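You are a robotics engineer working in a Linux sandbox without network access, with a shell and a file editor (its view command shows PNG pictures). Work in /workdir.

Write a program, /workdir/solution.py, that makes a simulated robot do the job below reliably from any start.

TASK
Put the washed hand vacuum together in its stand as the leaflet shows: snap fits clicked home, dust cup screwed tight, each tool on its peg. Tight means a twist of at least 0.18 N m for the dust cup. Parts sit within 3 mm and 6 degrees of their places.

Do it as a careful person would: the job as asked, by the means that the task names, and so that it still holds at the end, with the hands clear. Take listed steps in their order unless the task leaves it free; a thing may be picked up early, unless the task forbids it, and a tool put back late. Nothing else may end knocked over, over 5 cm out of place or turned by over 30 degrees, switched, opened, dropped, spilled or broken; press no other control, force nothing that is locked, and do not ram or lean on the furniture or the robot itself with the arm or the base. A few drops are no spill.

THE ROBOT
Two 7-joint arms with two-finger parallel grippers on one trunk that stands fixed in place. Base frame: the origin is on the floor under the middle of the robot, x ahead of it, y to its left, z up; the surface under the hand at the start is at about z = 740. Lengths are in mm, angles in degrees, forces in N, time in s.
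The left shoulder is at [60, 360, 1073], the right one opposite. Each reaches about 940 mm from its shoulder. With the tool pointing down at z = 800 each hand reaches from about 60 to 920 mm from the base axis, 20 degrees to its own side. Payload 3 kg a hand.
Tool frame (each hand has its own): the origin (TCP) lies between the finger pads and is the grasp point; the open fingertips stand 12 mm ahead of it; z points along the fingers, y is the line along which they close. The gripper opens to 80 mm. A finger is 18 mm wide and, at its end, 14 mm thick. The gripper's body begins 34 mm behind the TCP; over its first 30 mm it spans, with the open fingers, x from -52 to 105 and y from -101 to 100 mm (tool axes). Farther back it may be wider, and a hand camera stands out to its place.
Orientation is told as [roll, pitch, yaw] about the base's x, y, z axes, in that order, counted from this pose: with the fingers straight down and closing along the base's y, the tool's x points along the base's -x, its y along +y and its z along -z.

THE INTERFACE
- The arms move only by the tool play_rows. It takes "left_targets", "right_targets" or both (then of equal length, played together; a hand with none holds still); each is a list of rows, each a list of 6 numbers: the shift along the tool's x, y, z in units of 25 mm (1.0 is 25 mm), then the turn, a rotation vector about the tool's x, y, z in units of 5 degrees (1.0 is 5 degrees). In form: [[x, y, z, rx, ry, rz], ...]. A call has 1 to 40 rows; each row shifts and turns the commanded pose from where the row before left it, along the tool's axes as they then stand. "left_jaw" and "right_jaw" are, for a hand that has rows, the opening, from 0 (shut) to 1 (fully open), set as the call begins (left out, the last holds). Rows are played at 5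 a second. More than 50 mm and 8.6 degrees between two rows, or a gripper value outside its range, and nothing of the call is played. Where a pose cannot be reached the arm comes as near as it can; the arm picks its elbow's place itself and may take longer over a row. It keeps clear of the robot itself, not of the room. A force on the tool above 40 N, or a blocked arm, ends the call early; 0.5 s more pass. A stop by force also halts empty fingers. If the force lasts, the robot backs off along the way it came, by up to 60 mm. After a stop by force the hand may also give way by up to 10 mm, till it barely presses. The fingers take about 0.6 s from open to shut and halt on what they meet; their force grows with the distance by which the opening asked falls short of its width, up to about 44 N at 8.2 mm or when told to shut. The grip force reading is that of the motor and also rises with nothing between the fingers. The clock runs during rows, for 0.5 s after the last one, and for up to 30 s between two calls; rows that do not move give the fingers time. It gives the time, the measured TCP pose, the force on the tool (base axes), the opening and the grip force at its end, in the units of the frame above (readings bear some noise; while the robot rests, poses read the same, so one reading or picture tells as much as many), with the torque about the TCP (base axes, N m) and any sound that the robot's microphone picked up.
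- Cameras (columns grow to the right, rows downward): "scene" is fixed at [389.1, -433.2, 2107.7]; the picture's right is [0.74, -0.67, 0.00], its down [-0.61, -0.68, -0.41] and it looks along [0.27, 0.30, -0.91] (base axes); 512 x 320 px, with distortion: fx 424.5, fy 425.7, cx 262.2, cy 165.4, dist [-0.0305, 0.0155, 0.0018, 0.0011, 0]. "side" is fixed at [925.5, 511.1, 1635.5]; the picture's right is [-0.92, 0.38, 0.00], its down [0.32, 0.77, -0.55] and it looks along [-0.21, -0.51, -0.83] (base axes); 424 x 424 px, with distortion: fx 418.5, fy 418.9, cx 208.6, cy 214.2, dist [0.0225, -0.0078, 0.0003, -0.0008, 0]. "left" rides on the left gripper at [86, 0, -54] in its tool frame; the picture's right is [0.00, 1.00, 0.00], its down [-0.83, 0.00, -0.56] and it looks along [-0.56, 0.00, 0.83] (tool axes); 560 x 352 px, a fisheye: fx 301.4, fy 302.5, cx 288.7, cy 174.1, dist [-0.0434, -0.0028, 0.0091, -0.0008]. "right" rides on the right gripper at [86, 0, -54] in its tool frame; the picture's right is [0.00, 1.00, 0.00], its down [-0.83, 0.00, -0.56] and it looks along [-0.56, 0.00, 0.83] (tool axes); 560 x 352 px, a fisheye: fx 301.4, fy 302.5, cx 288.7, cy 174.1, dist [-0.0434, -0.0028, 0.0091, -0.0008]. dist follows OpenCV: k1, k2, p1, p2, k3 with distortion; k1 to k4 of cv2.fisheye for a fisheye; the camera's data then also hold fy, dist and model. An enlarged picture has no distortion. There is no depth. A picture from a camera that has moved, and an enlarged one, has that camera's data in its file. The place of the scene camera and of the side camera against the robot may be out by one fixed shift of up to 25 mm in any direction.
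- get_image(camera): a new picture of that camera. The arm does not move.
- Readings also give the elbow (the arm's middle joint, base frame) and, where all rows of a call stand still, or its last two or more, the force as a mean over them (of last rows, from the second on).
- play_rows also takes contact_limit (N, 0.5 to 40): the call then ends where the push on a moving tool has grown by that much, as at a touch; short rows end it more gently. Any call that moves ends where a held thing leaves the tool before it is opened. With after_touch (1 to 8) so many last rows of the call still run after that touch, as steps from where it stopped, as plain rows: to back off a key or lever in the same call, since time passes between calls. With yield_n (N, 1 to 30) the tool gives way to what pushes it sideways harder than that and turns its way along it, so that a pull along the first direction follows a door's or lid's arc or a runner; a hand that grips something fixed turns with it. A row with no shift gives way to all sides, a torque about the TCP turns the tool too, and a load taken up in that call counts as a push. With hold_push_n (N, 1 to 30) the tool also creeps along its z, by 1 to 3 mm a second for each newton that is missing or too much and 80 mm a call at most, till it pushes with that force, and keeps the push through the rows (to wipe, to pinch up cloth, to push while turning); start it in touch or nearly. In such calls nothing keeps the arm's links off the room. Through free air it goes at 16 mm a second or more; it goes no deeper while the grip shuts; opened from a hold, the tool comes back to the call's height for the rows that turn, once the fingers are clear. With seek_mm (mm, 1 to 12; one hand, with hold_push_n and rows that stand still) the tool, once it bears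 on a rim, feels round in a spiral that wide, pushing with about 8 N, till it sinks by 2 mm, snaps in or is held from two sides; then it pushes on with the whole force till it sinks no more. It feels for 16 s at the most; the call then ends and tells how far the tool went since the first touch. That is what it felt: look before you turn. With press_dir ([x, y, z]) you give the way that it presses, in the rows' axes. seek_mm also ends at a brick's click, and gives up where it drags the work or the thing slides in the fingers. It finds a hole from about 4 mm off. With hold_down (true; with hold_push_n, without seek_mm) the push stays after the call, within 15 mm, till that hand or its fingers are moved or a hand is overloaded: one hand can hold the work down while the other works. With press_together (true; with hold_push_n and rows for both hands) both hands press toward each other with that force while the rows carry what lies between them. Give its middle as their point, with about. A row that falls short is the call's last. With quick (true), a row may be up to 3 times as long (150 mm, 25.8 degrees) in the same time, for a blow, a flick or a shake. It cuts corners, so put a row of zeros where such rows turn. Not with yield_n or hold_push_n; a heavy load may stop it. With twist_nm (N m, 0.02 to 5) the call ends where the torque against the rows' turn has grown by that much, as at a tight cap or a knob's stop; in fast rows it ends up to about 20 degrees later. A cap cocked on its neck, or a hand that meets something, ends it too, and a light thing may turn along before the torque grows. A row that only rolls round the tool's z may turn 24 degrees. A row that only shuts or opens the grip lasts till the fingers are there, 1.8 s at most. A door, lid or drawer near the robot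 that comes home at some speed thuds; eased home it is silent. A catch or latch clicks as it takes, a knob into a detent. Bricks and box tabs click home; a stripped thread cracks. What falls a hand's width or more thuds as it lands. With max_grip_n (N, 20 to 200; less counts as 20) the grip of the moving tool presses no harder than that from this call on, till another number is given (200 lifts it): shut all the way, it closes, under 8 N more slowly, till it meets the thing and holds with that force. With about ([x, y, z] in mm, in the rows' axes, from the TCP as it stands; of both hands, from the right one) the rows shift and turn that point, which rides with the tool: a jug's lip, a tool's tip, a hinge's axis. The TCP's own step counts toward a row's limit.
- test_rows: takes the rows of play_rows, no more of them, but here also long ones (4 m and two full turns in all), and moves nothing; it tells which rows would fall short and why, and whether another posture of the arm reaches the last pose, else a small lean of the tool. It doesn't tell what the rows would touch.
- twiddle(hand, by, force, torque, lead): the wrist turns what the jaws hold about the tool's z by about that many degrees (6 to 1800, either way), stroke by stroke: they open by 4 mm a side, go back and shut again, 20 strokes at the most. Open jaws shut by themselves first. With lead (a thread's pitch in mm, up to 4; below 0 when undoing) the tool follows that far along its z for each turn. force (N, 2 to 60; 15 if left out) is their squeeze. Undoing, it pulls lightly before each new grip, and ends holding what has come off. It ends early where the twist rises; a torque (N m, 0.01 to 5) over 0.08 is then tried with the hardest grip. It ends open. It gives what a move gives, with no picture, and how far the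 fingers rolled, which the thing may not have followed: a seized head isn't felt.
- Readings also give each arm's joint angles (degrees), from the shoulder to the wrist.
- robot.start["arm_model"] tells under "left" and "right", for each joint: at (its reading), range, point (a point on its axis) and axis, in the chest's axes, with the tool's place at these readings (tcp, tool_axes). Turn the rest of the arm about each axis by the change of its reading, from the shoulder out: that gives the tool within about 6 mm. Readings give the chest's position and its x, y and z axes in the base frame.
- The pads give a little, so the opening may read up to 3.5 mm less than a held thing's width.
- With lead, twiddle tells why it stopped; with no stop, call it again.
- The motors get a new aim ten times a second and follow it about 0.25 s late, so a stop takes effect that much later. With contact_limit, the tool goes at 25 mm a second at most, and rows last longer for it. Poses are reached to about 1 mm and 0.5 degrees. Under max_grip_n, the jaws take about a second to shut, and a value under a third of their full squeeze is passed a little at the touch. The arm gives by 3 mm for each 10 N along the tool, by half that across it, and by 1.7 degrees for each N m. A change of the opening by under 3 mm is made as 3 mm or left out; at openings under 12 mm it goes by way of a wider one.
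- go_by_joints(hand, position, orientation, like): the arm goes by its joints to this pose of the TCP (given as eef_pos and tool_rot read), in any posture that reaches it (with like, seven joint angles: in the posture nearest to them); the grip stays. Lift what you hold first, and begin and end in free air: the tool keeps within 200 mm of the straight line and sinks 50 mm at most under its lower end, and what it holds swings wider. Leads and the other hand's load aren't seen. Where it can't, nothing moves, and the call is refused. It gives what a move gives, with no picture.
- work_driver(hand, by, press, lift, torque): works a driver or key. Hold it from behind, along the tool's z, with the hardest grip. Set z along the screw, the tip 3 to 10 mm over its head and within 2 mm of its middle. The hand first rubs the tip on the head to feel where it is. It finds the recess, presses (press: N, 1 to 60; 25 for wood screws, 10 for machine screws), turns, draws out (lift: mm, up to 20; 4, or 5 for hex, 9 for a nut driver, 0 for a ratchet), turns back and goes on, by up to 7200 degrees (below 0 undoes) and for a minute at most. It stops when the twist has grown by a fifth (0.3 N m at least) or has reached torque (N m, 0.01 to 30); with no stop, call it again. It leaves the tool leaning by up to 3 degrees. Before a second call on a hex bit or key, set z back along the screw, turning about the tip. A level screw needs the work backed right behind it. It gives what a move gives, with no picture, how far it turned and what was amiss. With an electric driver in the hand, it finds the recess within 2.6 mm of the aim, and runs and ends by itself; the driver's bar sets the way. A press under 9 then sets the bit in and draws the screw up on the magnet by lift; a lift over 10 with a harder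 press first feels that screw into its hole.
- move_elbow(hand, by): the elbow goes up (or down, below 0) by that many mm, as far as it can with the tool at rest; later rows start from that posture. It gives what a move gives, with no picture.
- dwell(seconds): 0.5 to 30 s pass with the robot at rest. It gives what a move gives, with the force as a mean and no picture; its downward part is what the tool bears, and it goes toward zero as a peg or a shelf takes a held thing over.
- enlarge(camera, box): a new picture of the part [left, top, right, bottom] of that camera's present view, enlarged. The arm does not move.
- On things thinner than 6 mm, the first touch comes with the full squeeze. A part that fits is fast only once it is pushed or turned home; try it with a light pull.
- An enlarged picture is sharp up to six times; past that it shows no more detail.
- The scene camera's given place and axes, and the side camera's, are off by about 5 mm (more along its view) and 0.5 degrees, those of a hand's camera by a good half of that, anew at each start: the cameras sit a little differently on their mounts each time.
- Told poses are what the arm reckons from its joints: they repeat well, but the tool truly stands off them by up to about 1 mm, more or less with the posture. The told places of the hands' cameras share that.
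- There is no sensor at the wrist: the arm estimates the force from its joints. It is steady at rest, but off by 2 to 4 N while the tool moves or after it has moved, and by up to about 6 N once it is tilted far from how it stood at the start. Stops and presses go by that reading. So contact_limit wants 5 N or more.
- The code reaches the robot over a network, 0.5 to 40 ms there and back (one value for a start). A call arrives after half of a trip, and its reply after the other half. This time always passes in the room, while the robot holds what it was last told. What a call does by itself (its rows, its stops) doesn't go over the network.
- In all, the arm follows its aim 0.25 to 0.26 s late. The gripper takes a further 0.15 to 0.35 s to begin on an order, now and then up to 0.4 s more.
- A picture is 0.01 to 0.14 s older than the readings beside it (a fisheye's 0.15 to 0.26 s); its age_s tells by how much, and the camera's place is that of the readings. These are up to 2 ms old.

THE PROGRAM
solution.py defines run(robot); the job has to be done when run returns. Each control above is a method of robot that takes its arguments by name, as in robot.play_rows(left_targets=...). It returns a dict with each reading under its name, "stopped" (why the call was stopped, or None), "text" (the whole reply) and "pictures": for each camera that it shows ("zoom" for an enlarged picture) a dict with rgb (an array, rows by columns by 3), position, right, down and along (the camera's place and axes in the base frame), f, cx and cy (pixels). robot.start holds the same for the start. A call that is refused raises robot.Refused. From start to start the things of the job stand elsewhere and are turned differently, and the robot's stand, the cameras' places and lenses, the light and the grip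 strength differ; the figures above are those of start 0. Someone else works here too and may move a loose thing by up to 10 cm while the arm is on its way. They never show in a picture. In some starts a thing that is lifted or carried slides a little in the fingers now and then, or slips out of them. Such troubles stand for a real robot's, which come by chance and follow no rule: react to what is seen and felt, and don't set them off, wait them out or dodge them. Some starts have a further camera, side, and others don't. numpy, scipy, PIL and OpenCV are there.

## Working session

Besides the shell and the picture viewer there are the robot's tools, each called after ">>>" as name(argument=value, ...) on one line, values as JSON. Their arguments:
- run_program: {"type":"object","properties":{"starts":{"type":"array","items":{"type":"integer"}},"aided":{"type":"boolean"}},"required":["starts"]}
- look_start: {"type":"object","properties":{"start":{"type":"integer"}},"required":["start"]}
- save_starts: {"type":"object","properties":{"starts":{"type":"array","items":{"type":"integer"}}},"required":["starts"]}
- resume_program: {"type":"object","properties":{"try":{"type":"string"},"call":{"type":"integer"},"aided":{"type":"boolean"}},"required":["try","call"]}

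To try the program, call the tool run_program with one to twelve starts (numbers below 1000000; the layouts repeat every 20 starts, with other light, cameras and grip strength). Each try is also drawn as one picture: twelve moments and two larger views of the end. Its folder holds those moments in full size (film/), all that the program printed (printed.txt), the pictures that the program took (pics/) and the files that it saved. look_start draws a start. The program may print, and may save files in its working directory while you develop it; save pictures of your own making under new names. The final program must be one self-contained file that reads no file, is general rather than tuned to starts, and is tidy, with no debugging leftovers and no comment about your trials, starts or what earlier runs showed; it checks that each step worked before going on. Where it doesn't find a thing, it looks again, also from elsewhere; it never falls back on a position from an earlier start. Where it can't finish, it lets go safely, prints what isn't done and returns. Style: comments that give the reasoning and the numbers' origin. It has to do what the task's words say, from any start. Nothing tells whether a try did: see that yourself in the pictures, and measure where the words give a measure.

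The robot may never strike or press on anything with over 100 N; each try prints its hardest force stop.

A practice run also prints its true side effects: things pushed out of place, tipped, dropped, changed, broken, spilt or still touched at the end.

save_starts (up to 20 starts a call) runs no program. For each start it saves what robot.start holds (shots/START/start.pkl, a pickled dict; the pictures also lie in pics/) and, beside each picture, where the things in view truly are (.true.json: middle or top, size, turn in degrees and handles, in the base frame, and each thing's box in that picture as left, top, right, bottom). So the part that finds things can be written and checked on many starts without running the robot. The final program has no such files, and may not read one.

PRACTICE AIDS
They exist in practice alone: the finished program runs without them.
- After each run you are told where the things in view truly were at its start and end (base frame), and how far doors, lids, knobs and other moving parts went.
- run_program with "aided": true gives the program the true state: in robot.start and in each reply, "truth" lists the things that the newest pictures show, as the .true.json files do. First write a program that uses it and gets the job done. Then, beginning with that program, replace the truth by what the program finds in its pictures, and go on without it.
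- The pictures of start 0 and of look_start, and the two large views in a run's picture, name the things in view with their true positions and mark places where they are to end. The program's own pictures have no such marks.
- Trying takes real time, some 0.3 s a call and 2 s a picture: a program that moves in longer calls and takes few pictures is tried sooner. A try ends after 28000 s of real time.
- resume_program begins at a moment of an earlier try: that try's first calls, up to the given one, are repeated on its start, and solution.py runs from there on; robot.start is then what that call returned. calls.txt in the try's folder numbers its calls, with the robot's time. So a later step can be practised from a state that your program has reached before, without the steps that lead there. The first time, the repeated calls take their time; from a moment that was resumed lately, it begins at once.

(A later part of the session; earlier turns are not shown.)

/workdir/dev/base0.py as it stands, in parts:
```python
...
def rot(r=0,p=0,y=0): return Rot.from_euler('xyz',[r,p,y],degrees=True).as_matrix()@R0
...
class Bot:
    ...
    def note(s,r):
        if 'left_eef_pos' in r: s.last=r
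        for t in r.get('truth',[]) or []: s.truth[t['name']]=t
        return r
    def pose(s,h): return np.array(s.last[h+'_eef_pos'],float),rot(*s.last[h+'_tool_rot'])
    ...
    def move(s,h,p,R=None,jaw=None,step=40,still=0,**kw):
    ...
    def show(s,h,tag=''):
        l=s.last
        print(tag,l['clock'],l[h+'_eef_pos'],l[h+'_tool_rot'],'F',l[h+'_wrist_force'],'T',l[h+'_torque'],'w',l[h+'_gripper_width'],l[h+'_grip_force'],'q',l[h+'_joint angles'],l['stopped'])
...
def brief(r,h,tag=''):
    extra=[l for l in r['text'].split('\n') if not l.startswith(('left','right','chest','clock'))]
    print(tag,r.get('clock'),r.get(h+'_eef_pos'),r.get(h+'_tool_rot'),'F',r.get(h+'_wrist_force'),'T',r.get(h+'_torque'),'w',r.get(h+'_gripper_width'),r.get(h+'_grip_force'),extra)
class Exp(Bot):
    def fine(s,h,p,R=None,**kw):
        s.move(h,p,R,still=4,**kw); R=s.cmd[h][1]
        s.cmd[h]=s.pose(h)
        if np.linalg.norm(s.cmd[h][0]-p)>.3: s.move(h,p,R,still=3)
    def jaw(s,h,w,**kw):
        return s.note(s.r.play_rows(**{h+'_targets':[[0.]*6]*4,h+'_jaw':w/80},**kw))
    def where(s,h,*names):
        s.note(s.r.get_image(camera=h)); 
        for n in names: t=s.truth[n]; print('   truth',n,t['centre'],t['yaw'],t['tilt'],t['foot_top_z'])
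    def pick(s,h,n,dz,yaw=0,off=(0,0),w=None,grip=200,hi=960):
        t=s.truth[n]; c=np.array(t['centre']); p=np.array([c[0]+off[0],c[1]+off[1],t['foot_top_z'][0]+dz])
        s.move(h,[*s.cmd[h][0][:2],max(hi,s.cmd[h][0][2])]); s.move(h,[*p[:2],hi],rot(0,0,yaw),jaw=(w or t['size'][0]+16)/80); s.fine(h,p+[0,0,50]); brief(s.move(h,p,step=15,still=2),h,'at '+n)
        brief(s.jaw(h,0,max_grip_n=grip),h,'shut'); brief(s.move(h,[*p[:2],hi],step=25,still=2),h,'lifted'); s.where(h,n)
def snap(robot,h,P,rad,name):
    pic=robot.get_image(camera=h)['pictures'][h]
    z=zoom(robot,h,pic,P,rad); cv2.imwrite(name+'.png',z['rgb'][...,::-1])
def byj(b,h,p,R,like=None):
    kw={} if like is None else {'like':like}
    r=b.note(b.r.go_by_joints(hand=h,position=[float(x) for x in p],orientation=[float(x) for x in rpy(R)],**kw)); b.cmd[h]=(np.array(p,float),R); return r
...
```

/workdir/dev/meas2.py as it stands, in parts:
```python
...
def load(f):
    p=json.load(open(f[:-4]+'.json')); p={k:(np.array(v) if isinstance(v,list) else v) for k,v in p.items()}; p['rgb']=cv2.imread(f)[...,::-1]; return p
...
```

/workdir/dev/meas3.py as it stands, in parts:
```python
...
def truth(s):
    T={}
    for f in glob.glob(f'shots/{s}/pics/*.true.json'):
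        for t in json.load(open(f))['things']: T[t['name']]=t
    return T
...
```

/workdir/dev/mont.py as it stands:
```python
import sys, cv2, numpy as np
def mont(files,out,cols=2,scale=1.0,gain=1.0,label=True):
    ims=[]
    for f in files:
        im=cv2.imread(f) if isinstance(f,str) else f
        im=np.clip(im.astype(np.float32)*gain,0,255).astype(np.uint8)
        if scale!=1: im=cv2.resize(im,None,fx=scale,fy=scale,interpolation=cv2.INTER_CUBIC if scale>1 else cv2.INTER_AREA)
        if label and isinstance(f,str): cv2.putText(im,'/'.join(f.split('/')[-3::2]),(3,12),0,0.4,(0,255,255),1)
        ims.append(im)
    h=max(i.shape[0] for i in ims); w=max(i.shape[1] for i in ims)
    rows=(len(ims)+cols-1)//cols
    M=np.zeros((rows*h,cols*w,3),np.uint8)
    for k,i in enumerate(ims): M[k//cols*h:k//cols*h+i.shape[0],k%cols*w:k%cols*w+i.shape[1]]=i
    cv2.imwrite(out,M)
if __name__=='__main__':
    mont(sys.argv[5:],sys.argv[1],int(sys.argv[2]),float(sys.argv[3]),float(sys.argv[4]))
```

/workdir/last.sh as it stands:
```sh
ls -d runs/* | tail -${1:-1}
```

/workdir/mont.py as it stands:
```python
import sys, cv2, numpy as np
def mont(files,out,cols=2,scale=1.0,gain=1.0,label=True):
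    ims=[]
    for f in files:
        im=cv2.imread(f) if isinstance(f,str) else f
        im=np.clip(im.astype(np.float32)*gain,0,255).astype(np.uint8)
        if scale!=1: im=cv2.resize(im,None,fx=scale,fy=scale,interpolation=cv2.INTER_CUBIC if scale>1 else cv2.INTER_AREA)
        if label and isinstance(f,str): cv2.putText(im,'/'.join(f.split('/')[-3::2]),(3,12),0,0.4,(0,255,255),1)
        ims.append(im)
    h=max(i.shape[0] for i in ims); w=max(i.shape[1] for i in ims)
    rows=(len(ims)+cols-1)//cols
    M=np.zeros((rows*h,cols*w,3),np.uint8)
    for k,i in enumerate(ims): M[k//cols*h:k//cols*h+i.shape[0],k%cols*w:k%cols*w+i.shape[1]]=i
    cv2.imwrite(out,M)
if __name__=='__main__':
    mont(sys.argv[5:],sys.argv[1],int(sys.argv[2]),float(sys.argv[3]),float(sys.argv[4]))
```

View /workdir/v/a.png

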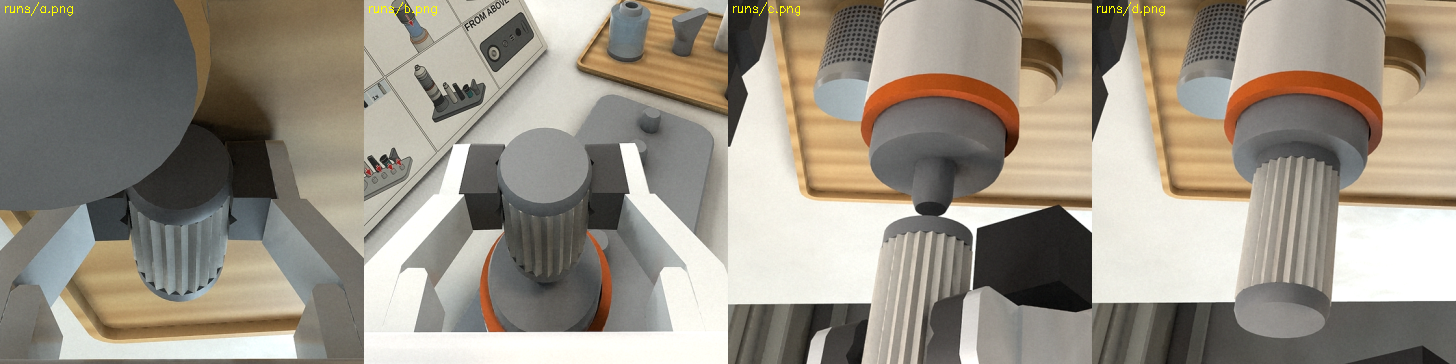

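```bash
cd /workdir; tail -1 runs/016_start9/calls.txt; cat dev/base0.py > solution.py; cat >> solution.py <<'E'
def run(robot):
    b=Exp(robot); h='left'; S=np.array([678,-35.3,0])
    b.move('right',[560,-380,1000],rot(0,0,0))
    b.move(h,[640,60,1020]); byj(b,h,[600,230,980],rot(0,0,0),[6,0,2,127,0,52,8]); b.show(h)
    b.where(h,'foam sleeve'); c=np.array(b.truth['foam sleeve']['centre']); p=np.array([c[0],c[1],782.])
    b.jaw(h,45); b.fine(h,p+[0,0,40]); b.fine(h,p)
    for w in (33.5,33,32.5,32,31.5,31,30,28):
        b.jaw(h,38); r=b.jaw(h,w); print(w,r[h+'_gripper_width'],r[h+'_grip_force'],r['stopped'])
    snap(robot,h,c,40,'a')
    b.jaw(h,38); b.where(h,'foam sleeve'); brief(b.jaw(h,31),h,31)
    brief(b.move(h,p+[0,0,30],step=5,still=2),h,'up'); b.where(h,'foam sleeve')
    brief(b.move(h,[*p[:2],990],step=25,still=2),h,'up'); b.where(h,'foam sleeve')
    b.fine(h,S+[0,0,975]); b.where(h,'foam sleeve','pleated filter'); snap(robot,h,S+[0,0,945],45,'b')
    for z in (966,962,958,950,940,930,925,922):
        r=b.move(h,S+[0,0,z],step=3,still=2,contact_limit=8); brief(r,h,z); b.where(h,'foam sleeve')
    brief(b.jaw(h,45),h,'open'); b.move(h,S+[0,0,980],still=3); b.where(h,'foam sleeve'); snap(robot,h,S+[0,0,915],45,'c')
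    b.pick(h,'mesh strainer',42,hi=1000)
    b.fine(h,S+[0,0,985]); b.where(h,'mesh strainer'); snap(robot,h,S+[0,0,945],45,'d')
    for z in (972,968,964,960,950,940,934,930,928):
        r=b.move(h,S+[0,0,z],step=3,still=2,contact_limit=8); brief(r,h,z); b.where(h,'mesh strainer')
    for f in (8,15,25):
        r=b.note(robot.play_rows(left_targets=[[0.]*6]*6,hold_push_n=f)); brief(r,h,'push %d'%f); b.where(h,'mesh strainer')
    b.cmd[h]=b.pose(h); brief(b.jaw(h,55),h,'open'); b.move(h,S+[0,0,1000],still=3); b.where(h,'mesh strainer'); snap(robot,h,S+[0,0,915],45,'e')
E
```

```text
135 148.1 s enlarge
```

>>> resume_program(try="016_start9", call=135, aided=true)

```text
start 9: the program ran to its end; ended at 256 s after 102 calls; force stops 0; side effects: none; picture: runs/017_start9/film.png
truly, at the start (base frame, mm): battery pack middle [753.0, 224.0, 780.0], turned -95.0 degrees; sealing ring middle [660.0, 132.0, 760.0], turned -95.0 degrees; foam sleeve middle [580.0, 255.0, 764.0], turned 1.0 degrees; mesh strainer middle [741.0, 94.0, 768.0], turned -128.0 degrees; extension tube middle [630.0, -443.0, 796.0], turned -173.0 degrees; crevice nozzle middle [605.0, -345.0, 788.0], turned -176.0 degrees; dusting brush middle [576.0, -460.0, 772.0], turned 41.0 degrees; mattress nozzle middle [679.0, -407.0, 775.0], turned -30.0 degrees; motor unit middle [669.0, 232.0, 787.0], turned -95.0 degrees; pleated filter middle [740.0, 171.0, 758.0], turned -101.0 degrees; dust cup middle [746.0, -368.0, 782.0], turned -87.0 degrees; nose cone middle [767.0, -435.0, 765.0], turned -81.0 degrees; vacuum parts tray middle [664.0, 182.0, 751.0], turned -95.0 degrees; nozzle tray middle [664.0, -423.0, 745.0], turned -87.0 degrees; vacuum stand middle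 [678.0, -130.0, 763.0], turned -90.0 degrees
truly, at the end (base frame, mm): battery pack middle [678.0, -35.0, 794.0], turned -95.0 degrees; sealing ring middle [678.0, -35.0, 876.0], turned -95.0 degrees; foam sleeve middle [678.0, -35.0, 906.0], turned 2.0 degrees; mesh strainer middle [678.0, -36.0, 911.0], turned -125.0 degrees; extension tube middle [630.0, -443.0, 796.0], turned -173.0 degrees; crevice nozzle middle [605.0, -345.0, 788.0], turned -176.0 degrees; dusting brush middle [576.0, -460.0, 772.0], turned 41.0 degrees; mattress nozzle middle [679.0, -407.0, 775.0], turned -30.0 degrees; motor unit middle [678.0, -35.0, 859.0], turned -95.0 degrees; pleated filter middle [678.0, -35.0, 908.0], turned 108.0 degrees; dust cup middle [746.0, -368.0, 782.0], turned -87.0 degrees; nose cone middle [767.0, -435.0, 765.0], turned -81.0 degrees; vacuum stand middle [678.0, -130.0, 763.0], turned -90.0 degrees; nozzle tray middle [664.0, -423.0, 745.0], turned -87.0 degrees; vacuum leaflet middle [939.0, -117.0, 873.0], turned -90.0 degrees; vacuum parts tray middle [665.0, 182.0, 751.0], turned -95.0 degrees
ed 230.4 [741.4, 94.0, 999.9] [-0.1, 0.0, 0.1] F [-0.9, 0.2, 1.0] T [0.17, 0.03, 0.03] w 38.3 29.8 []
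   truth mesh strainer [741.0, 94.0, 980.0] -128.0 0 [958.0, 1003.0]
   truth mesh strainer [678.0, -35.0, 965.0] -128.0 0 [943.0, 988.0]
972 235.9 [678.7, -34.8, 971.9] [0.0, 0.0, 0.2] F [-0.1, 0.1, 0.8] T [0.12, 0.19, 0.06] w 38.3 30.4 []
   truth mesh strainer [678.0, -35.0, 952.0] -128.0 0 [930.0, 975.0]
968 237.3 [678.8, -35.0, 968.5] [0.0, 0.0, 0.2] F [0.5, 0.4, 1.0] T [0.01, 0.13, 0.09] w 38.3 30.1 []
   truth mesh strainer [678.0, -35.0, 949.0] -128.0 0 [926.0, 971.0]
964 238.6 [678.6, -34.8, 964.1] [0.0, 0.0, 0.2] F [0.6, 0.5, 1.2] T [0.09, 0.11, -0.04] w 38.3 30.3 []
   truth mesh strainer [678.0, -35.0, 944.0] -128.0 0 [922.0, 967.0]
960 240.0 [678.6, -34.7, 960.8] [0.0, 0.0, 0.2] F [0.3, 0.6, 0.8] T [0.17, 0.11, 0.02] w 38.3 29.8 []
   truth mesh strainer [678.0, -35.0, 941.0] -128.0 0 [918.0, 963.0]
950 241.7 [679.0, -35.1, 951.1] [0.0, 0.0, 0.2] F [-0.3, 0.4, 1.0] T [0.08, 0.01, 0.14] w 38.3 29.6 []
   truth mesh strainer [678.0, -35.0, 931.0] -128.0 0 [908.0, 954.0]
940 243.5 [678.2, -35.4, 940.4] [0.0, 0.0, 0.2] F [-0.4, -0.2, 1.1] T [0.13, -0.05, 0.13] w 38.3 29.6 []
   truth mesh strainer [678.0, -35.0, 920.0] -128.0 0 [898.0, 943.0]
934 244.8 [678.2, -35.5, 934.8] [0.0, 0.0, 0.2] F [-1.0, 0.0, 1.4] T [0.12, -0.01, 0.21] w 38.3 29.6 []
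   truth mesh strainer [678.0, -36.0, 915.0] -128.0 0 [892.0, 937.0]
930 246.2 [678.3, -35.2, 930.6] [0.0, 0.0, 0.2] F [-1.2, -0.7, 1.4] T [0.25, 0.05, 0.2] w 38.3 30.2 []
   truth mesh strainer [678.0, -36.0, 911.0] -128.0 0 [888.0, 933.0]
928 247.3 [678.6, -35.3, 930.4] [-0.1, 0.0, 0.2] F [-1.6, 0.0, 4.7] T [0.22, 0.12, 0.17] w 38.3 30.2 []
   truth mesh strainer [678.0, -36.0, 911.0] -128.0 0 [888.0, 933.0]
push 8 249.1 [678.5, -35.1, 930.4] [-0.1, -0.1, 0.2] F [-1.2, -1.2, 7.6] T [0.25, 0.12, 0.18] w 38.3 30.0 []
   truth mesh strainer [678.0, -36.0, 911.0] -128.0 0 [888.0, 933.0]
push 15 250.8 [679.0, -35.6, 930.4] [-0.1, -0.3, 0.2] F [-2.7, 0.1, 15.2] T [0.34, 0.13, 0.1] w 38.3 30.2 []
   truth mesh strainer [678.0, -36.0, 911.0] -128.0 0 [888.0, 933.0]
push 25 252.6 [679.5, -35.6, 930.3] [-0.2, -0.7, 0.2] F [-3.6, 1.8, 25.8] T [0.39, 0.07, 0.1] w 38.3 30.3 []
   truth mesh strainer [679.0, -36.0, 911.0] -128.0 0 [888.0, 933.0]
open 254.7 [679.5, -35.7, 930.3] [-0.2, -0.7, 0.2] F [-0.7, -0.2, 1.4] T [0.12, 0.14, -0.02] w 55.3 0.1 []
   truth mesh strainer [678.0, -36.0, 911.0] -125.0 0 [888.0, 933.0]
```

```bash
cd /workdir; d=$(./last.sh); head -42 $d/printed.txt | cut -c1-170; python dev/mont.py v/a.png 5 0.55 1.3 $d/a.png $d/b.png $d/c.png $d/d.png $d/e.png; tail -1 $d/calls.txt
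```

```text
 155.9 [600.8, 230.1, 979.9] [-0.1, 0.0, 0.0] F [-0.1, -0.2, 0.7] T [0.21, -0.01, 0.19] w 44.7 0.0 q [17.2, 7.6, -3.7, 123.2, 0.8, 49.2, 13.0] None
   truth foam sleeve [581.0, 255.0, 764.0] 1.0 0 [746.0, 782.0]
33.5 33.7 0.0 None
33 32.7 0.1 None
32.5 32.7 0.0 None
32 32.0 1.4 None
31.5 31.6 1.5 None
31 29.8 1.2 None
30 30.1 0.7 stopped in row 4 (left hand): the held thing left the tool; the commanded pose is now the measured one
28 27.2 2.6 stopped in row 2 (left hand): the held thing left the tool; the commanded pose is now the measured one
   truth foam sleeve [581.0, 255.0, 764.0] 1.0 0 [746.0, 782.0]
31 193.5 [580.6, 255.1, 782.6] [0.3, 0.3, -0.4] F [-0.9, -1.0, 1.1] T [0.19, 0.03, 0.18] w 29.5 1.4 []
up 195.6 [580.5, 255.0, 812.8] [0.3, 0.3, -0.4] F [-0.4, 0.7, 0.8] T [-0.1, 0.04, -0.05] w 29.5 0.8 []
   truth foam sleeve [581.0, 255.0, 794.0] 1.0 0 [776.0, 812.0]
up 198.2 [581.5, 254.2, 989.9] [0.3, 0.3, -0.4] F [-0.4, -0.4, -0.1] T [0.07, 0.05, 0.08] w 29.5 1.7 []
   truth foam sleeve [582.0, 254.0, 971.0] 1.0 0 [953.0, 989.0]
   truth foam sleeve [678.0, -36.0, 956.0] 2.0 0 [938.0, 975.0]
   truth pleated filter [678.0, -35.0, 908.0] 108.0 0 [888.0, 928.0]
966 204.1 [678.1, -35.8, 966.0] [-0.1, 0.0, 0.1] F [-1.7, -0.5, 2.7] T [0.16, -0.11, 0.14] w 29.5 1.3 []
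   truth foam sleeve [678.0, -36.0, 948.0] 2.0 0 [929.0, 966.0]
962 205.4 [677.9, -35.4, 962.2] [-0.1, 0.0, 0.1] F [-1.6, 0.1, 2.6] T [0.31, 0.02, 0.2] w 29.4 0.7 []
   truth foam sleeve [678.0, -36.0, 944.0] 2.0 0 [926.0, 962.0]
958 206.8 [678.1, -35.0, 958.4] [-0.1, 0.0, 0.1] F [-1.5, 0.4, 3.0] T [0.32, -0.11, 0.15] w 30.7 4.8 []
   truth foam sleeve [678.0, -35.0, 940.0] 2.0 0 [922.0, 958.0]
950 208.8 [678.0, -35.6, 950.2] [-0.1, 0.0, 0.1] F [-1.8, -0.1, 2.5] T [0.16, -0.1, 0.19] w 32.5 4.7 []
   truth foam sleeve [678.0, -36.0, 932.0] 2.0 0 [914.0, 950.0]
940 210.6 [678.3, -35.5, 939.8] [-0.1, 0.0, 0.1] F [-0.8, -0.2, 1.9] T [0.15, 0.02, 0.12] w 32.5 4.5 []
   truth foam sleeve [678.0, -36.0, 922.0] 2.0 0 [903.0, 940.0]
930 212.3 [678.1, -35.5, 930.1] [-0.1, 0.0, 0.1] F [-1.2, -0.3, 1.5] T [0.19, 0.08, 0.08] w 32.5 4.4 []
   truth foam sleeve [678.0, -36.0, 912.0] 2.0 0 [894.0, 930.0]
925 213.7 [678.2, -35.5, 925.0] [-0.1, 0.0, 0.1] F [-0.8, -0.2, 1.8] T [0.09, 0.07, 0.13] w 32.5 4.5 []
   truth foam sleeve [678.0, -36.0, 907.0] 2.0 0 [889.0, 925.0]
922 214.8 [678.3, -35.4, 924.4] [0.0, -0.1, 0.1] F [-1.2, 0.2, 5.8] T [0.15, 0.13, 0.12] w 32.5 4.4 []
   truth foam sleeve [678.0, -36.0, 906.0] 2.0 0 [888.0, 924.0]
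open 217.0 [678.3, -35.3, 924.5] [-0.1, 0.0, 0.1] F [-0.6, -0.4, 1.7] T [0.09, 0.11, 0.12] w 45.4 0.1 []
   truth foam sleeve [679.0, -36.0, 906.0] 2.0 0 [888.0, 924.0]
at mesh strainer 226.0 [741.4, 94.3, 788.4] [-0.1, 0.0, 0.1] F [-0.9, 0.2, 2.8] T [0.14, 0.01, 0.12] w 55.4 0.0 []
shut 227.7 [741.4, 94.3, 788.4] [-0.1, 0.1, 0.1] F [-1.0, 0.1, 2.8] T [0.15, 0.01, 0.12] w 38.3 30.2 []
lifted 230.4 [741.4, 94.0, 999.9] [-0.1, 0.0, 0.1] F [-0.9, 0.2, 1.0] T [0.17, 0.03, 0.03] w 38.3 29.8 []
   truth mesh strainer [741.0, 94.0, 980.0] -128.0 0 [958.0, 1003.0]
   truth mesh strainer [678.0, -35.0, 965.0] -128.0 0 [943.0, 988.0]
972 235.9 [678.7, -34.8, 971.9] [0.0, 0.0, 0.2] F [-0.1, 0.1, 0.8] T [0.12, 0.19, 0.06] w 38.3 30.4 []
237 256.2 s enlarge
```

View /workdir/v/a.png

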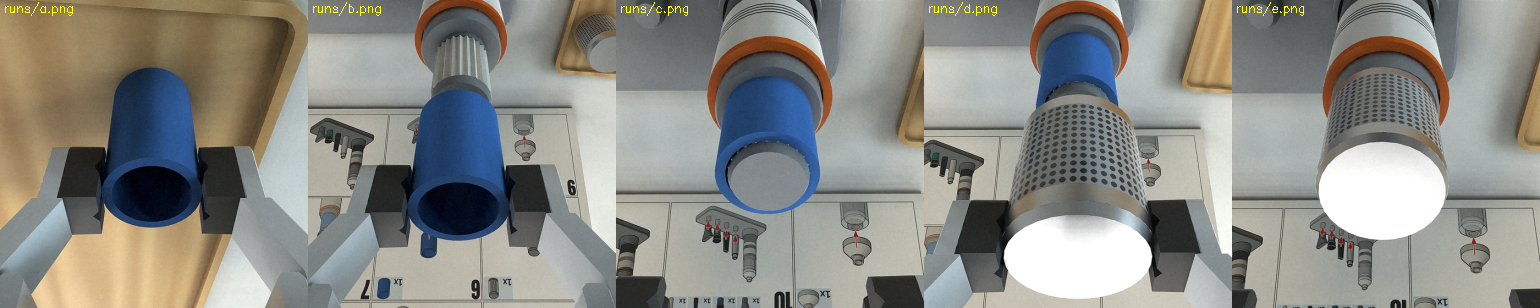

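```bash
cd /workdir; cat dev/base0.py > solution.py; cat >> solution.py <<'E'
def run(robot):
    b=Exp(robot); h='right'; S=np.array([678.2,-35.5,0])
    b.move('left',[560,300,1020],rot(0,0,0))
    b.move(h,[700,-368,1000],rot(0,0,0)); b.where(h,'dust cup')
    b.pick(h,'dust cup',58,hi=1020,w=66)
    b.fine(h,S+[0,0,1005]); b.where(h,'dust cup'); snap(robot,h,S+[0,0,960],55,'a')
    for z in (992,985,960,950,946,942,938,934):
        r=b.move(h,S+[0,0,z],step=3,still=2,contact_limit=8); brief(r,h,z); b.where(h,'dust cup')
        if r['stopped']: break
    snap(robot,h,S+[0,0,900],55,'b')
    print(r['text'])
    b.cmd[h]=b.pose(h)
    for k in range(4):
        r=b.note(robot.play_rows(right_targets=[[0,0,0.01,0,0,3.]]*4+[[0.]*6],twist_nm=.25)); brief(r,h,'turn'); b.where(h,'dust cup')
        if r['stopped'] or k==1: break
    r=b.note(robot.twiddle(hand=h,by=720,force=30,torque=.25,lead=3)); brief(r,h,'tw'); b.where(h,'dust cup')
    snap(robot,h,S+[0,0,900],55,'c')
E
```

```text
(no output)
```

>>> resume_program(try="017_start9", call=237, aided=true)

```text
start 9: the program ran to its end; ended at 355 s after 41 calls; force stops 0; side effects: none; picture: runs/018_start9/film.png
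truly, at the start (base frame, mm): battery pack middle [753.0, 224.0, 780.0], turned -95.0 degrees; sealing ring middle [660.0, 132.0, 760.0], turned -95.0 degrees; foam sleeve middle [580.0, 255.0, 764.0], turned 1.0 degrees; mesh strainer middle [741.0, 94.0, 768.0], turned -128.0 degrees; extension tube middle [630.0, -443.0, 796.0], turned -173.0 degrees; crevice nozzle middle [605.0, -345.0, 788.0], turned -176.0 degrees; dusting brush middle [576.0, -460.0, 772.0], turned 41.0 degrees; mattress nozzle middle [679.0, -407.0, 775.0], turned -30.0 degrees; motor unit middle [669.0, 232.0, 787.0], turned -95.0 degrees; pleated filter middle [740.0, 171.0, 758.0], turned -101.0 degrees; dust cup middle [746.0, -368.0, 782.0], turned -87.0 degrees; nose cone middle [767.0, -435.0, 765.0], turned -81.0 degrees; vacuum parts tray middle [664.0, 182.0, 751.0], turned -95.0 degrees; nozzle tray middle [664.0, -423.0, 745.0], turned -87.0 degrees; vacuum stand middle [678.0, -130.0, 763.0], turned -90.0 degrees
truly, at the end (base frame, mm): battery pack middle [677.0, -34.0, 794.0], turned 90.0 degrees; sealing ring middle [677.0, -34.0, 876.0], turned 90.0 degrees; foam sleeve middle [677.0, -34.0, 906.0], turned -173.0 degrees; mesh strainer middle [677.0, -34.0, 911.0], turned 60.0 degrees; extension tube middle [630.0, -443.0, 796.0], turned -173.0 degrees; crevice nozzle middle [605.0, -345.0, 788.0], turned -176.0 degrees; dusting brush middle [576.0, -459.0, 772.0], turned 41.0 degrees; mattress nozzle middle [679.0, -407.0, 775.0], turned -30.0 degrees; motor unit middle [677.0, -34.0, 859.0], turned 90.0 degrees; pleated filter middle [677.0, -34.0, 908.0], turned -67.0 degrees; dust cup middle [677.0, -34.0, 915.0], turned 154.0 degrees; nose cone middle [767.0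, -435.0, 765.0], turned -81.0 degrees; vacuum stand middle [678.0, -130.0, 763.0], turned -90.0 degrees; vacuum parts tray middle [665.0, 182.0, 751.0], turned -95.0 degrees; vacuum leaflet middle [939.0, -117.0, 873.0], turned -90.0 degrees; nozzle tray middle [664.0, -422.0, 745.0], turned -87.0 degrees
 0.3] T [0.09, -0.02, 0.02] w 48.4 30.3 []
   truth dust cup [678.0, -35.0, 963.0] -87.0 0 [927.0, 999.0]
960 282.0 [679.0, -35.4, 959.6] [0.0, 0.0, 0.1] F [0.2, -1.3, -0.7] T [0.04, -0.19, -0.11] w 48.4 29.8 []
   truth dust cup [678.0, -35.0, 938.0] -87.0 0 [902.0, 974.0]
950 283.7 [678.8, -35.6, 949.5] [0.0, 0.0, 0.1] F [0.9, -1.4, -1.7] T [0.12, -0.01, -0.05] w 48.4 30.1 []
   truth dust cup [678.0, -35.0, 928.0] -87.0 0 [892.0, 964.0]
946 285.1 [678.7, -35.4, 946.0] [0.0, 0.0, 0.1] F [-1.5, -0.8, -0.6] T [0.04, -0.26, 0.05] w 48.4 29.8 []
   truth dust cup [678.0, -35.0, 924.0] -87.0 0 [888.0, 960.0]
942 286.4 [678.6, -35.5, 941.6] [0.0, 0.0, 0.1] F [-1.0, -0.3, -0.1] T [-0.07, -0.19, -0.01] w 48.4 29.8 []
   truth dust cup [678.0, -35.0, 920.0] -87.0 0 [884.0, 956.0]
938 287.8 [678.7, -35.5, 939.9] [0.0, 0.0, 0.1] F [-1.8, -1.5, 3.2] T [0.02, -0.11, -0.05] w 48.4 29.8 []
   truth dust cup [678.0, -35.0, 918.0] -87.0 0 [882.0, 954.0]
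934 289.1 [679.2, -35.3, 939.9] [0.0, 0.0, 0.1] F [-2.7, -2.4, 9.6] T [-0.04, -0.01, -0.07] w 48.4 30.5 []
   truth dust cup [679.0, -35.0, 918.0] -87.0 0 [882.0, 954.0]
clock: 289.1
left_eef_pos: [559.6, 299.7, 1021.2]
left_tool_rot: [0.2, 0.0, 0.1]
left_wrist_force: [0.6, -0.4, 0.6]
left_mean force: [0.62, -0.51, 0.64]
left_torque: [0.12, 0.19, 0.07]
left_gripper_width: 55.3
left_grip_force: 0.0
left_joint angles: [9.5, -4.1, -2.6, 131.2, -0.4, 52.9, 7.3]
left_elbow: [118.8, 354.0, 1394.2]
right_eef_pos: [679.2, -35.3, 939.9]
right_tool_rot: [0.0, 0.0, 0.1]
right_wrist_force: [-2.7, -2.4, 9.6]
right_mean force: [-2.9, -2.22, 9.51]
right_torque: [-0.04, -0.01, -0.07]
right_gripper_width: 48.4
right_grip_force: 30.5
right_joint angles: [24.4, 34.1, 4.1, 89.3, -2.8, 56.7, 29.1]
right_elbow: [281.2, -253.0, 1289.2]
right joints allow a turn about the tool's z of: [100.0, -260.0]
chest position: [-0.4, -0.1, 1072.9]
chest axes: [[1.0, 0.0, 0.0003], [0.0, 1.0, 0.0], [-0.0003, 0.0, 1.0]]
turn 290.8 [678.7, -35.4, 939.1] [-0.1, -0.3, -59.6] F [-2.3, -1.5, 9.7] T [0.05, 0.12, -0.1] w 48.4 30.1 []
   truth dust cup [679.0, -35.0, 917.0] -146.0 0 [881.0, 953.0]
turn 294.6 [678.8, -35.1, 938.7] [0.0, 0.1, -119.8] F [-2.0, -2.4, 11.6] T [0.2, 0.09, -0.02] w 48.4 30.0 []
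   truth dust cup [679.0, -35.0, 917.0] 153.0 0 [881.0, 953.0]
tw 355.2 [676.8, -35.3, 935.1] [-0.8, 0.1, 60.0] F [0.6, 0.7, -2.1] T [-0.06, -0.02, 0.0] w 72.9 0.1 ['fingers rolled: 720.0', 'strokes: 6']
   truth dust cup [677.0, -34.0, 915.0] 154.0 0 [879.0, 951.0]
```

```bash
cd /workdir; d=$(./last.sh); head -22 $d/printed.txt | cut -c1-170; python dev/mont.py v/a.png 3 0.8 1.3 $d/a.png $d/b.png $d/c.png; cat $d/calls.txt | tail -22
```

```text
   truth dust cup [746.0, -368.0, 782.0] -87.0 0 [746.0, 818.0]
at dust cup 266.4 [746.3, -367.7, 803.8] [0.0, 0.0, 0.1] F [-0.7, -0.1, 0.3] T [0.07, -0.09, -0.07] w 66.0 0.1 []
shut 268.5 [746.3, -367.8, 803.9] [0.0, 0.0, 0.1] F [-0.7, 0.0, 0.3] T [0.09, -0.07, -0.07] w 48.4 30.6 []
lifted 271.2 [745.7, -367.7, 1020.0] [0.0, 0.0, 0.1] F [1.0, 0.2, -1.5] T [-0.09, -0.07, -0.19] w 48.4 30.0 []
   truth dust cup [745.0, -367.0, 998.0] -87.0 0 [962.0, 1034.0]
   truth dust cup [678.0, -35.0, 984.0] -87.0 0 [947.0, 1020.0]
992 277.7 [678.8, -35.5, 992.2] [0.0, 0.0, 0.1] F [1.2, -1.4, 0.9] T [0.13, -0.02, 0.05] w 48.4 29.7 []
   truth dust cup [679.0, -35.0, 970.0] -87.0 0 [934.0, 1006.0]
985 279.2 [678.7, -35.6, 984.7] [0.0, 0.0, 0.1] F [0.2, -0.7, 0.3] T [0.09, -0.02, 0.02] w 48.4 30.3 []
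   truth dust cup [678.0, -35.0, 963.0] -87.0 0 [927.0, 999.0]
960 282.0 [679.0, -35.4, 959.6] [0.0, 0.0, 0.1] F [0.2, -1.3, -0.7] T [0.04, -0.19, -0.11] w 48.4 29.8 []
   truth dust cup [678.0, -35.0, 938.0] -87.0 0 [902.0, 974.0]
950 283.7 [678.8, -35.6, 949.5] [0.0, 0.0, 0.1] F [0.9, -1.4, -1.7] T [0.12, -0.01, -0.05] w 48.4 30.1 []
   truth dust cup [678.0, -35.0, 928.0] -87.0 0 [892.0, 964.0]
946 285.1 [678.7, -35.4, 946.0] [0.0, 0.0, 0.1] F [-1.5, -0.8, -0.6] T [0.04, -0.26, 0.05] w 48.4 29.8 []
   truth dust cup [678.0, -35.0, 924.0] -87.0 0 [888.0, 960.0]
942 286.4 [678.6, -35.5, 941.6] [0.0, 0.0, 0.1] F [-1.0, -0.3, -0.1] T [-0.07, -0.19, -0.01] w 48.4 29.8 []
   truth dust cup [678.0, -35.0, 920.0] -87.0 0 [884.0, 956.0]
938 287.8 [678.7, -35.5, 939.9] [0.0, 0.0, 0.1] F [-1.8, -1.5, 3.2] T [0.02, -0.11, -0.05] w 48.4 29.8 []
   truth dust cup [678.0, -35.0, 918.0] -87.0 0 [882.0, 954.0]
934 289.1 [679.2, -35.3, 939.9] [0.0, 0.0, 0.1] F [-2.7, -2.4, 9.6] T [-0.04, -0.01, -0.07] w 48.4 30.5 []
   truth dust cup [679.0, -35.0, 918.0] -87.0 0 [882.0, 954.0]
257 282.0 s play_rows
258 282.0 s get_image
259 283.7 s play_rows
260 283.8 s get_image
261 285.1 s play_rows
262 285.1 s get_image
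263 286.4 s play_rows
264 286.5 s get_image
265 287.8 s play_rows
266 287.8 s get_image
267 289.1 s play_rows
268 289.1 s get_image
269 289.2 s get_image
270 289.2 s enlarge
271 290.8 s play_rows
272 290.8 s get_image
273 294.6 s play_rows
274 294.6 s get_image
275 355.2 s twiddle
276 355.2 s get_image
277 355.2 s get_image
278 355.2 s enlarge
```

View /workdir/v/a.png

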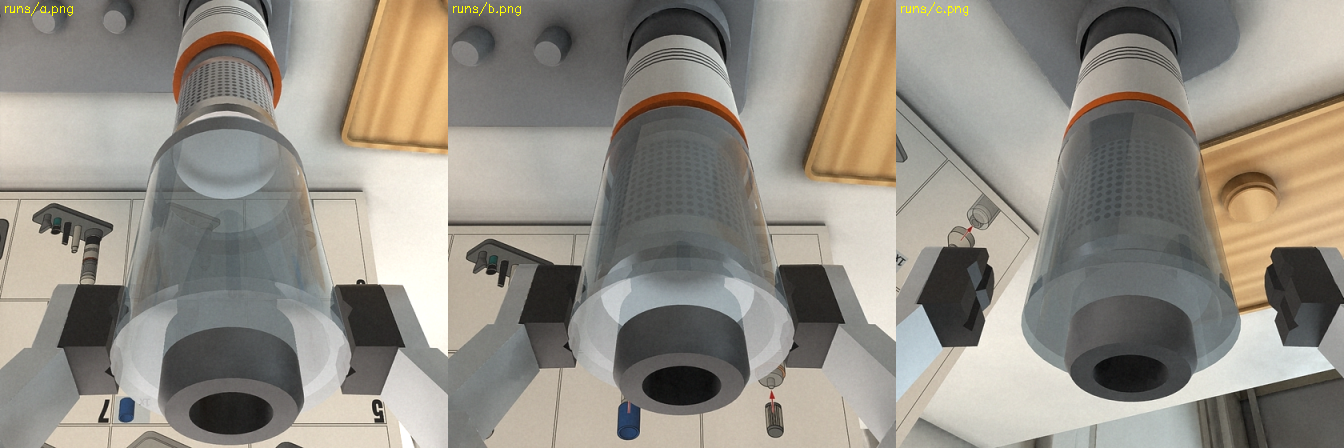

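```bash
cd /workdir; cat dev/base0.py > solution.py; cat >> solution.py <<'E'
def run(robot):
    b=Exp(robot); h='right'; S=np.array([678.2,-35.5,0])
    def tr(tag,r):
        b.note(robot.get_image(camera=h)); c=b.truth['dust cup']; m=b.truth['motor unit']
        print(tag,r['clock'],r[h+'_eef_pos'],r[h+'_tool_rot'][2],'F',r[h+'_wrist_force'],'Tz',r[h+'_torque'][2],'cup',c['yaw'],c['foot_top_z'][0],'motor',m['yaw'],m['centre'],r['stopped'],[l for l in r['text'].split('\n') if 'heard' in l])
    for stroke in range(3):
        b.jaw(h,58); b.cmd[h]=b.pose(h); z=b.cmd[h][0][2]
        robot.play_rows(right_targets=[[0,0,0,0,0,-4.]]*(5 if stroke==0 else 9)+[[0.]*6]*2)
        r=b.jaw(h,0); tr('shut',r)
        for k in range(6):
            r=b.note(robot.play_rows(right_targets=[[0,0,0,0,0,1.5]]*4+[[0.]*6],hold_push_n=28)); tr('turn',r)
E
```

```text
(no output)
```

>>> resume_program(try="018_start9", call=270, aided=true)

```text
start 9: the program ran to its end; ended at 337 s after 48 calls; force stops 0; side effects: vac cup is still touched; picture: runs/019_start9/film.png
truly, at the start (base frame, mm): battery pack middle [753.0, 224.0, 780.0], turned -95.0 degrees; sealing ring middle [660.0, 132.0, 760.0], turned -95.0 degrees; foam sleeve middle [580.0, 255.0, 764.0], turned 1.0 degrees; mesh strainer middle [741.0, 94.0, 768.0], turned -128.0 degrees; extension tube middle [630.0, -443.0, 796.0], turned -173.0 degrees; crevice nozzle middle [605.0, -345.0, 788.0], turned -176.0 degrees; dusting brush middle [576.0, -460.0, 772.0], turned 41.0 degrees; mattress nozzle middle [679.0, -407.0, 775.0], turned -30.0 degrees; motor unit middle [669.0, 232.0, 787.0], turned -95.0 degrees; pleated filter middle [740.0, 171.0, 758.0], turned -101.0 degrees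; dust cup middle [746.0, -368.0, 782.0], turned -87.0 degrees; nose cone middle [767.0, -435.0, 765.0], turned -81.0 degrees; vacuum parts tray middle [664.0, 182.0, 751.0], turned -95.0 degrees; nozzle tray middle [664.0, -423.0, 745.0], turned -87.0 degrees; vacuum stand middle [678.0, -130.0, 763.0], turned -90.0 degrees
truly, at the end (base frame, mm): battery pack middle [678.0, -34.0, 794.0], turned -96.0 degrees; sealing ring middle [679.0, -34.0, 876.0], turned -97.0 degrees; mesh strainer middle [679.0, -35.0, 911.0], turned -126.0 degrees; extension tube middle [630.0, -443.0, 796.0], turned -173.0 degrees; crevice nozzle middle [605.0, -345.0, 788.0], turned -176.0 degrees; dusting brush middle [576.0, -459.0, 772.0], turned 41.0 degrees; mattress nozzle middle [679.0, -407.0, 775.0], turned -30.0 degrees; motor unit middle [679.0, -34.0, 859.0], turned -96.0 degrees; dust cup middle [679.0, -34.0, 916.0], turned 57.0 degrees; nose cone middle [767.0, -435.0, 765.0], turned -81.0 degrees; vacuum stand middle [678.0, -130.0, 763.0], turned -90.0 degrees; vacuum parts tray middle [665.0, 182.0, 751.0], turned -95.0 degrees; vacuum leaflet middle [939.0, -117.0, 873.0], turned -90.0 degrees; nozzle tray middle [664.0, -422.0, 745.0], turned -87.0 degrees
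0.12 cup -117.0 881.0 motor -95.0 [679.0, -35.0, 859.0] None []
turn 298.1 [680.2, -34.0, 932.7] 40.3 F [-5.1, -1.6, 28.0] Tz -0.13 cup -147.0 881.0 motor -96.0 [679.0, -34.0, 859.0] None []
turn 299.6 [680.4, -34.2, 932.0] 10.1 F [-3.8, -4.1, 29.2] Tz 0.02 cup -177.0 881.0 motor -96.0 [679.0, -34.0, 859.0] None ['heard: pop']
turn 301.2 [680.7, -34.9, 931.4] -19.9 F [-4.5, -1.3, 28.1] Tz -0.04 cup 153.0 880.0 motor -96.0 [679.0, -34.0, 859.0] None []
turn 302.7 [680.2, -34.6, 930.9] -49.9 F [-4.1, -3.5, 26.4] Tz -0.07 cup 123.0 880.0 motor -96.0 [679.0, -34.0, 859.0] None []
turn 304.3 [680.0, -34.8, 930.2] -79.8 F [-5.4, -1.6, 27.6] Tz -0.05 cup 93.0 880.0 motor -97.0 [679.0, -34.0, 859.0] None ['heard: snap']
shut 311.1 [678.6, -34.0, 919.4] 100.3 F [-2.6, 0.7, 9.8] Tz -0.09 cup -120.0 882.0 motor -96.0 [679.0, -35.0, 859.0] None []
turn 312.7 [679.8, -33.3, 918.8] 70.6 F [-3.8, -2.3, 29.0] Tz -0.09 cup -150.0 881.0 motor -96.0 [679.0, -35.0, 859.0] None []
turn 314.2 [680.3, -33.6, 918.5] 40.3 F [-4.7, -1.8, 28.3] Tz 0.0 cup 180.0 881.0 motor -96.0 [679.0, -35.0, 859.0] None []
turn 315.8 [680.3, -34.8, 918.1] 10.3 F [-3.2, -4.0, 28.5] Tz -0.09 cup 150.0 881.0 motor -97.0 [679.0, -35.0, 859.0] None []
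turn 317.3 [680.5, -35.3, 917.8] -19.5 F [-4.7, -3.7, 28.2] Tz 0.03 cup 120.0 880.0 motor -97.0 [679.0, -35.0, 859.0] None []
turn 318.9 [679.5, -36.1, 917.4] -49.5 F [-3.7, -3.4, 27.6] Tz -0.1 cup 90.0 880.0 motor -97.0 [678.0, -35.0, 859.0] None []
turn 320.4 [679.1, -35.7, 917.1] -79.4 F [-6.1, -6.1, 28.3] Tz -0.06 cup 60.0 880.0 motor -97.0 [679.0, -34.0, 859.0] None []
shut 327.6 [679.3, -33.2, 919.5] 100.0 F [-5.5, -1.7, 29.1] Tz -0.04 cup -123.0 881.0 motor -96.0 [679.0, -34.0, 859.0] None []
turn 329.1 [680.1, -33.6, 919.0] 70.4 F [-4.5, -1.3, 27.4] Tz -0.03 cup -152.0 881.0 motor -96.0 [679.0, -35.0, 859.0] None []
turn 330.7 [680.4, -33.8, 918.6] 40.0 F [-4.9, -2.4, 29.0] Tz -0.08 cup 177.0 881.0 motor -96.0 [679.0, -34.0, 859.0] None []
turn 332.2 [680.2, -34.8, 918.1] 10.1 F [-3.3, -4.0, 28.7] Tz -0.15 cup 147.0 880.0 motor -96.0 [679.0, -35.0, 859.0] None []
turn 333.8 [680.1, -35.5, 917.7] -20.0 F [-4.7, -4.4, 27.5] Tz -0.03 cup 117.0 880.0 motor -96.0 [679.0, -35.0, 859.0] None []
turn 335.3 [679.5, -35.7, 917.6] -49.7 F [-4.2, -4.1, 28.3] Tz 0.03 cup 87.0 880.0 motor -96.0 [679.0, -34.0, 859.0] None ['heard: snap']
turn 336.9 [679.2, -35.5, 917.3] -79.9 F [-6.7, -5.5, 27.0] Tz -0.06 cup 57.0 879.0 motor -96.0 [679.0, -34.0, 859.0] None []
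```

```bash
cd /workdir; head -5 runs/019_start9/printed.txt | cut -c1-200; grep -h heard runs/0*/printed.txt | cut -c1-60,100-220 | tail -12; python - <<'E'
import json,glob
for s in range(20):
    T={}
    for f in glob.glob(f'shots/{s}/pics/*.true.json'):
        d=json.load(open(f))
        for t in (d if isinstance(d,list) else d.get('things',d)): T[t['name']]=t
    c=T['vacuum stand']['centre']; print(s,(c[0],c[1]+95),'cup',T['dust cup']['centre'][:2],T['dust cup']['tilt'],T['dust cup']['yaw'],'motor',T['motor unit']['centre'][:2],T['motor unit']['tilt'],T['motor unit']['yaw'],'filt',T['pleated filter']['centre'][:2],T['pleated filter']['yaw'])
E
```

```text
shut 295.0 [677.9, -35.2, 933.5] 100.0 F [1.3, 0.2, 0.0] Tz -0.08 cup -87.0 882.0 motor -95.0 [678.0, -35.0, 859.0] None []
turn 296.6 [679.6, -33.9, 933.1] 70.3 F [-6.0, -2.9, 27.0] Tz -0.12 cup -117.0 881.0 motor -95.0 [679.0, -35.0, 859.0] None []
turn 298.1 [680.2, -34.0, 932.7] 40.3 F [-5.1, -1.6, 28.0] Tz -0.13 cup -147.0 881.0 motor -96.0 [679.0, -34.0, 859.0] None []
turn 299.6 [680.4, -34.2, 932.0] 10.1 F [-3.8, -4.1, 29.2] Tz 0.02 cup -177.0 881.0 motor -96.0 [679.0, -34.0, 859.0] None ['heard: pop']
turn 301.2 [680.7, -34.9, 931.4] -19.9 F [-4.5, -1.3, 28.1] Tz -0.04 cup 153.0 880.0 motor -96.0 [679.0, -34.0, 859.0] None []
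push 69.4 [679.0, -35.2, 869.0] [0.0, -0.3, 0.2] F [-5.1, 4..5 ['heard: snap']
push 25 144.3 [678.3, -34.1, 916.4] [-145.9, 89.5, -26.2] F 23.6 30.2 ['heard: snap']
turn 299.6 [680.4, -34.2, 932.0] 10.1 F [-3.8, -4.1, 29.2] T9.0, -34.0, 859.0] None ['heard: pop']
turn 304.3 [680.0, -34.8, 930.2] -79.8 F [-5.4, -1.6, 27.6] 9.0, -34.0, 859.0] None ['heard: snap']
turn 335.3 [679.5, -35.7, 917.6] -49.7 F [-4.2, -4.1, 28.3] .0, -34.0, 859.0] None ['heard: snap']
0 (778.0, 65.0) cup [846.0, -307.0] 90 98.0 motor [728.0, 305.0] 90 150.0 filt [830.0, 263.0] -5.0
1 (678.0, -35.0) cup [716.0, -371.0] 90 -38.0 motor [640.0, 255.0] 0 -94.0 filt [749.0, 193.0] -119.0
2 (678.0, 165.0) cup [723.0, -151.0] 90 -63.0 motor [605.0, 435.0] 90 -4.0 filt [578.0, 281.0] 174.0
3 (778.0, 65.0) cup [875.0, -298.0] 0 -91.0 motor [736.0, 356.0] 90 -178.0 filt [801.0, 222.0] 27.0
4 (778.0, 65.0) cup [815.0, -284.0] 90 -132.0 motor [746.0, 334.0] 0 -100.0 filt [815.0, 348.0] -9.0
5 (728.0, 15.0) cup [801.0, -328.0] 0 -89.0 motor [716.0, 321.0] 0 -89.0 filt [830.0, 200.0] 62.0
6 (678.0, 15.0) cup [727.0, -350.0] 90 -106.0 motor [688.0, 256.0] 90 5.0 filt [658.0, 308.0] -100.0
7 (678.0, 115.0) cup [727.0, -257.0] 90 -127.0 motor [623.0, 367.0] 90 -40.0 filt [719.0, 247.0] 50.0
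8 (728.0, -35.0) cup [773.0, -402.0] 90 18.0 motor [691.0, 238.0] 0 -89.0 filt [777.0, 118.0] 47.0
9 (678.0, -35.0) cup [746.0, -368.0] 0 -87.0 motor [669.0, 232.0] 0 -95.0 filt [740.0, 171.0] -101.0
10 (778.0, 115.0) cup [790.0, -215.0] 90 -120.0 motor [758.0, 386.0] 90 139.0 filt [820.0, 240.0] -17.0
11 (678.0, -35.0) cup [751.0, -385.0] 90 72.0 motor [652.0, 223.0] 0 -88.0 filt [719.0, 161.0] 51.0
12 (678.0, 115.0) cup [748.0, -221.0] 0 -90.0 motor [723.0, 371.0] 90 -108.0 filt [706.0, 261.0] -35.0
13 (728.0, 65.0) cup [836.0, -281.0] 90 162.0 motor [702.0, 345.0] 90 -49.0 filt [777.0, 187.0] -177.0
14 (778.0, 115.0) cup [837.0, -232.0] 0 -99.0 motor [763.0, 364.0] 0 -98.0 filt [659.0, 332.0] 71.0Traceback (most recent call last):
  File "<stdin>", line 7, in <module>
KeyError: 'vacuum stand'
```

```bash
cd /workdir; cat dev/base0.py > solution.py; cat >> solution.py <<'E'
def run(robot):
    b=Exp(robot); h='right'; S=np.array([678.2,-35.5,936])
    def tr(tag,r):
        b.note(robot.get_image(camera=h)); c=b.truth['dust cup']; m=b.truth['motor unit']
        print(tag,r[h+'_eef_pos'],r[h+'_tool_rot'][2],'F',r[h+'_wrist_force'],'Tz',r[h+'_torque'][2],'cup',c['yaw'],c['foot_top_z'][0],'mot',m['yaw'],r['stopped'] or '',[l for l in r['text'].split('\n') if 'heard' in l])
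    b.cmd[h]=(np.array([678.2,-35.5,934]),rot(0,0,0))
    for stroke in range(3):
        b.move(h,S+[0,0,2],still=1); b.jaw(h,58); b.move(h,S,rot(0,0,10)); b.fine(h,S,rot(0,0,100))
        r=b.jaw(h,0); tr('shut',r); F0=np.array(r[h+'_wrist_force'])
        p=b.cmd[h][0].copy()
        for i in range(3):
            F=np.array(r[h+'_wrist_force'])-F0; p=p+[F[0]/4,F[1]/4,-(26-F[2])/2.5]; r=b.move(h,p,step=3,still=2)
        print('cmd',p); tr('press',r)
        for k in range(6):
            F=np.array(r[h+'_wrist_force'])-F0; p=p+[F[0]/8,F[1]/8,-.3]
            r=b.move(h,p,rot(0,0,70-30*k),still=2); tr('turn',r)
E
```

```text
(no output)
```

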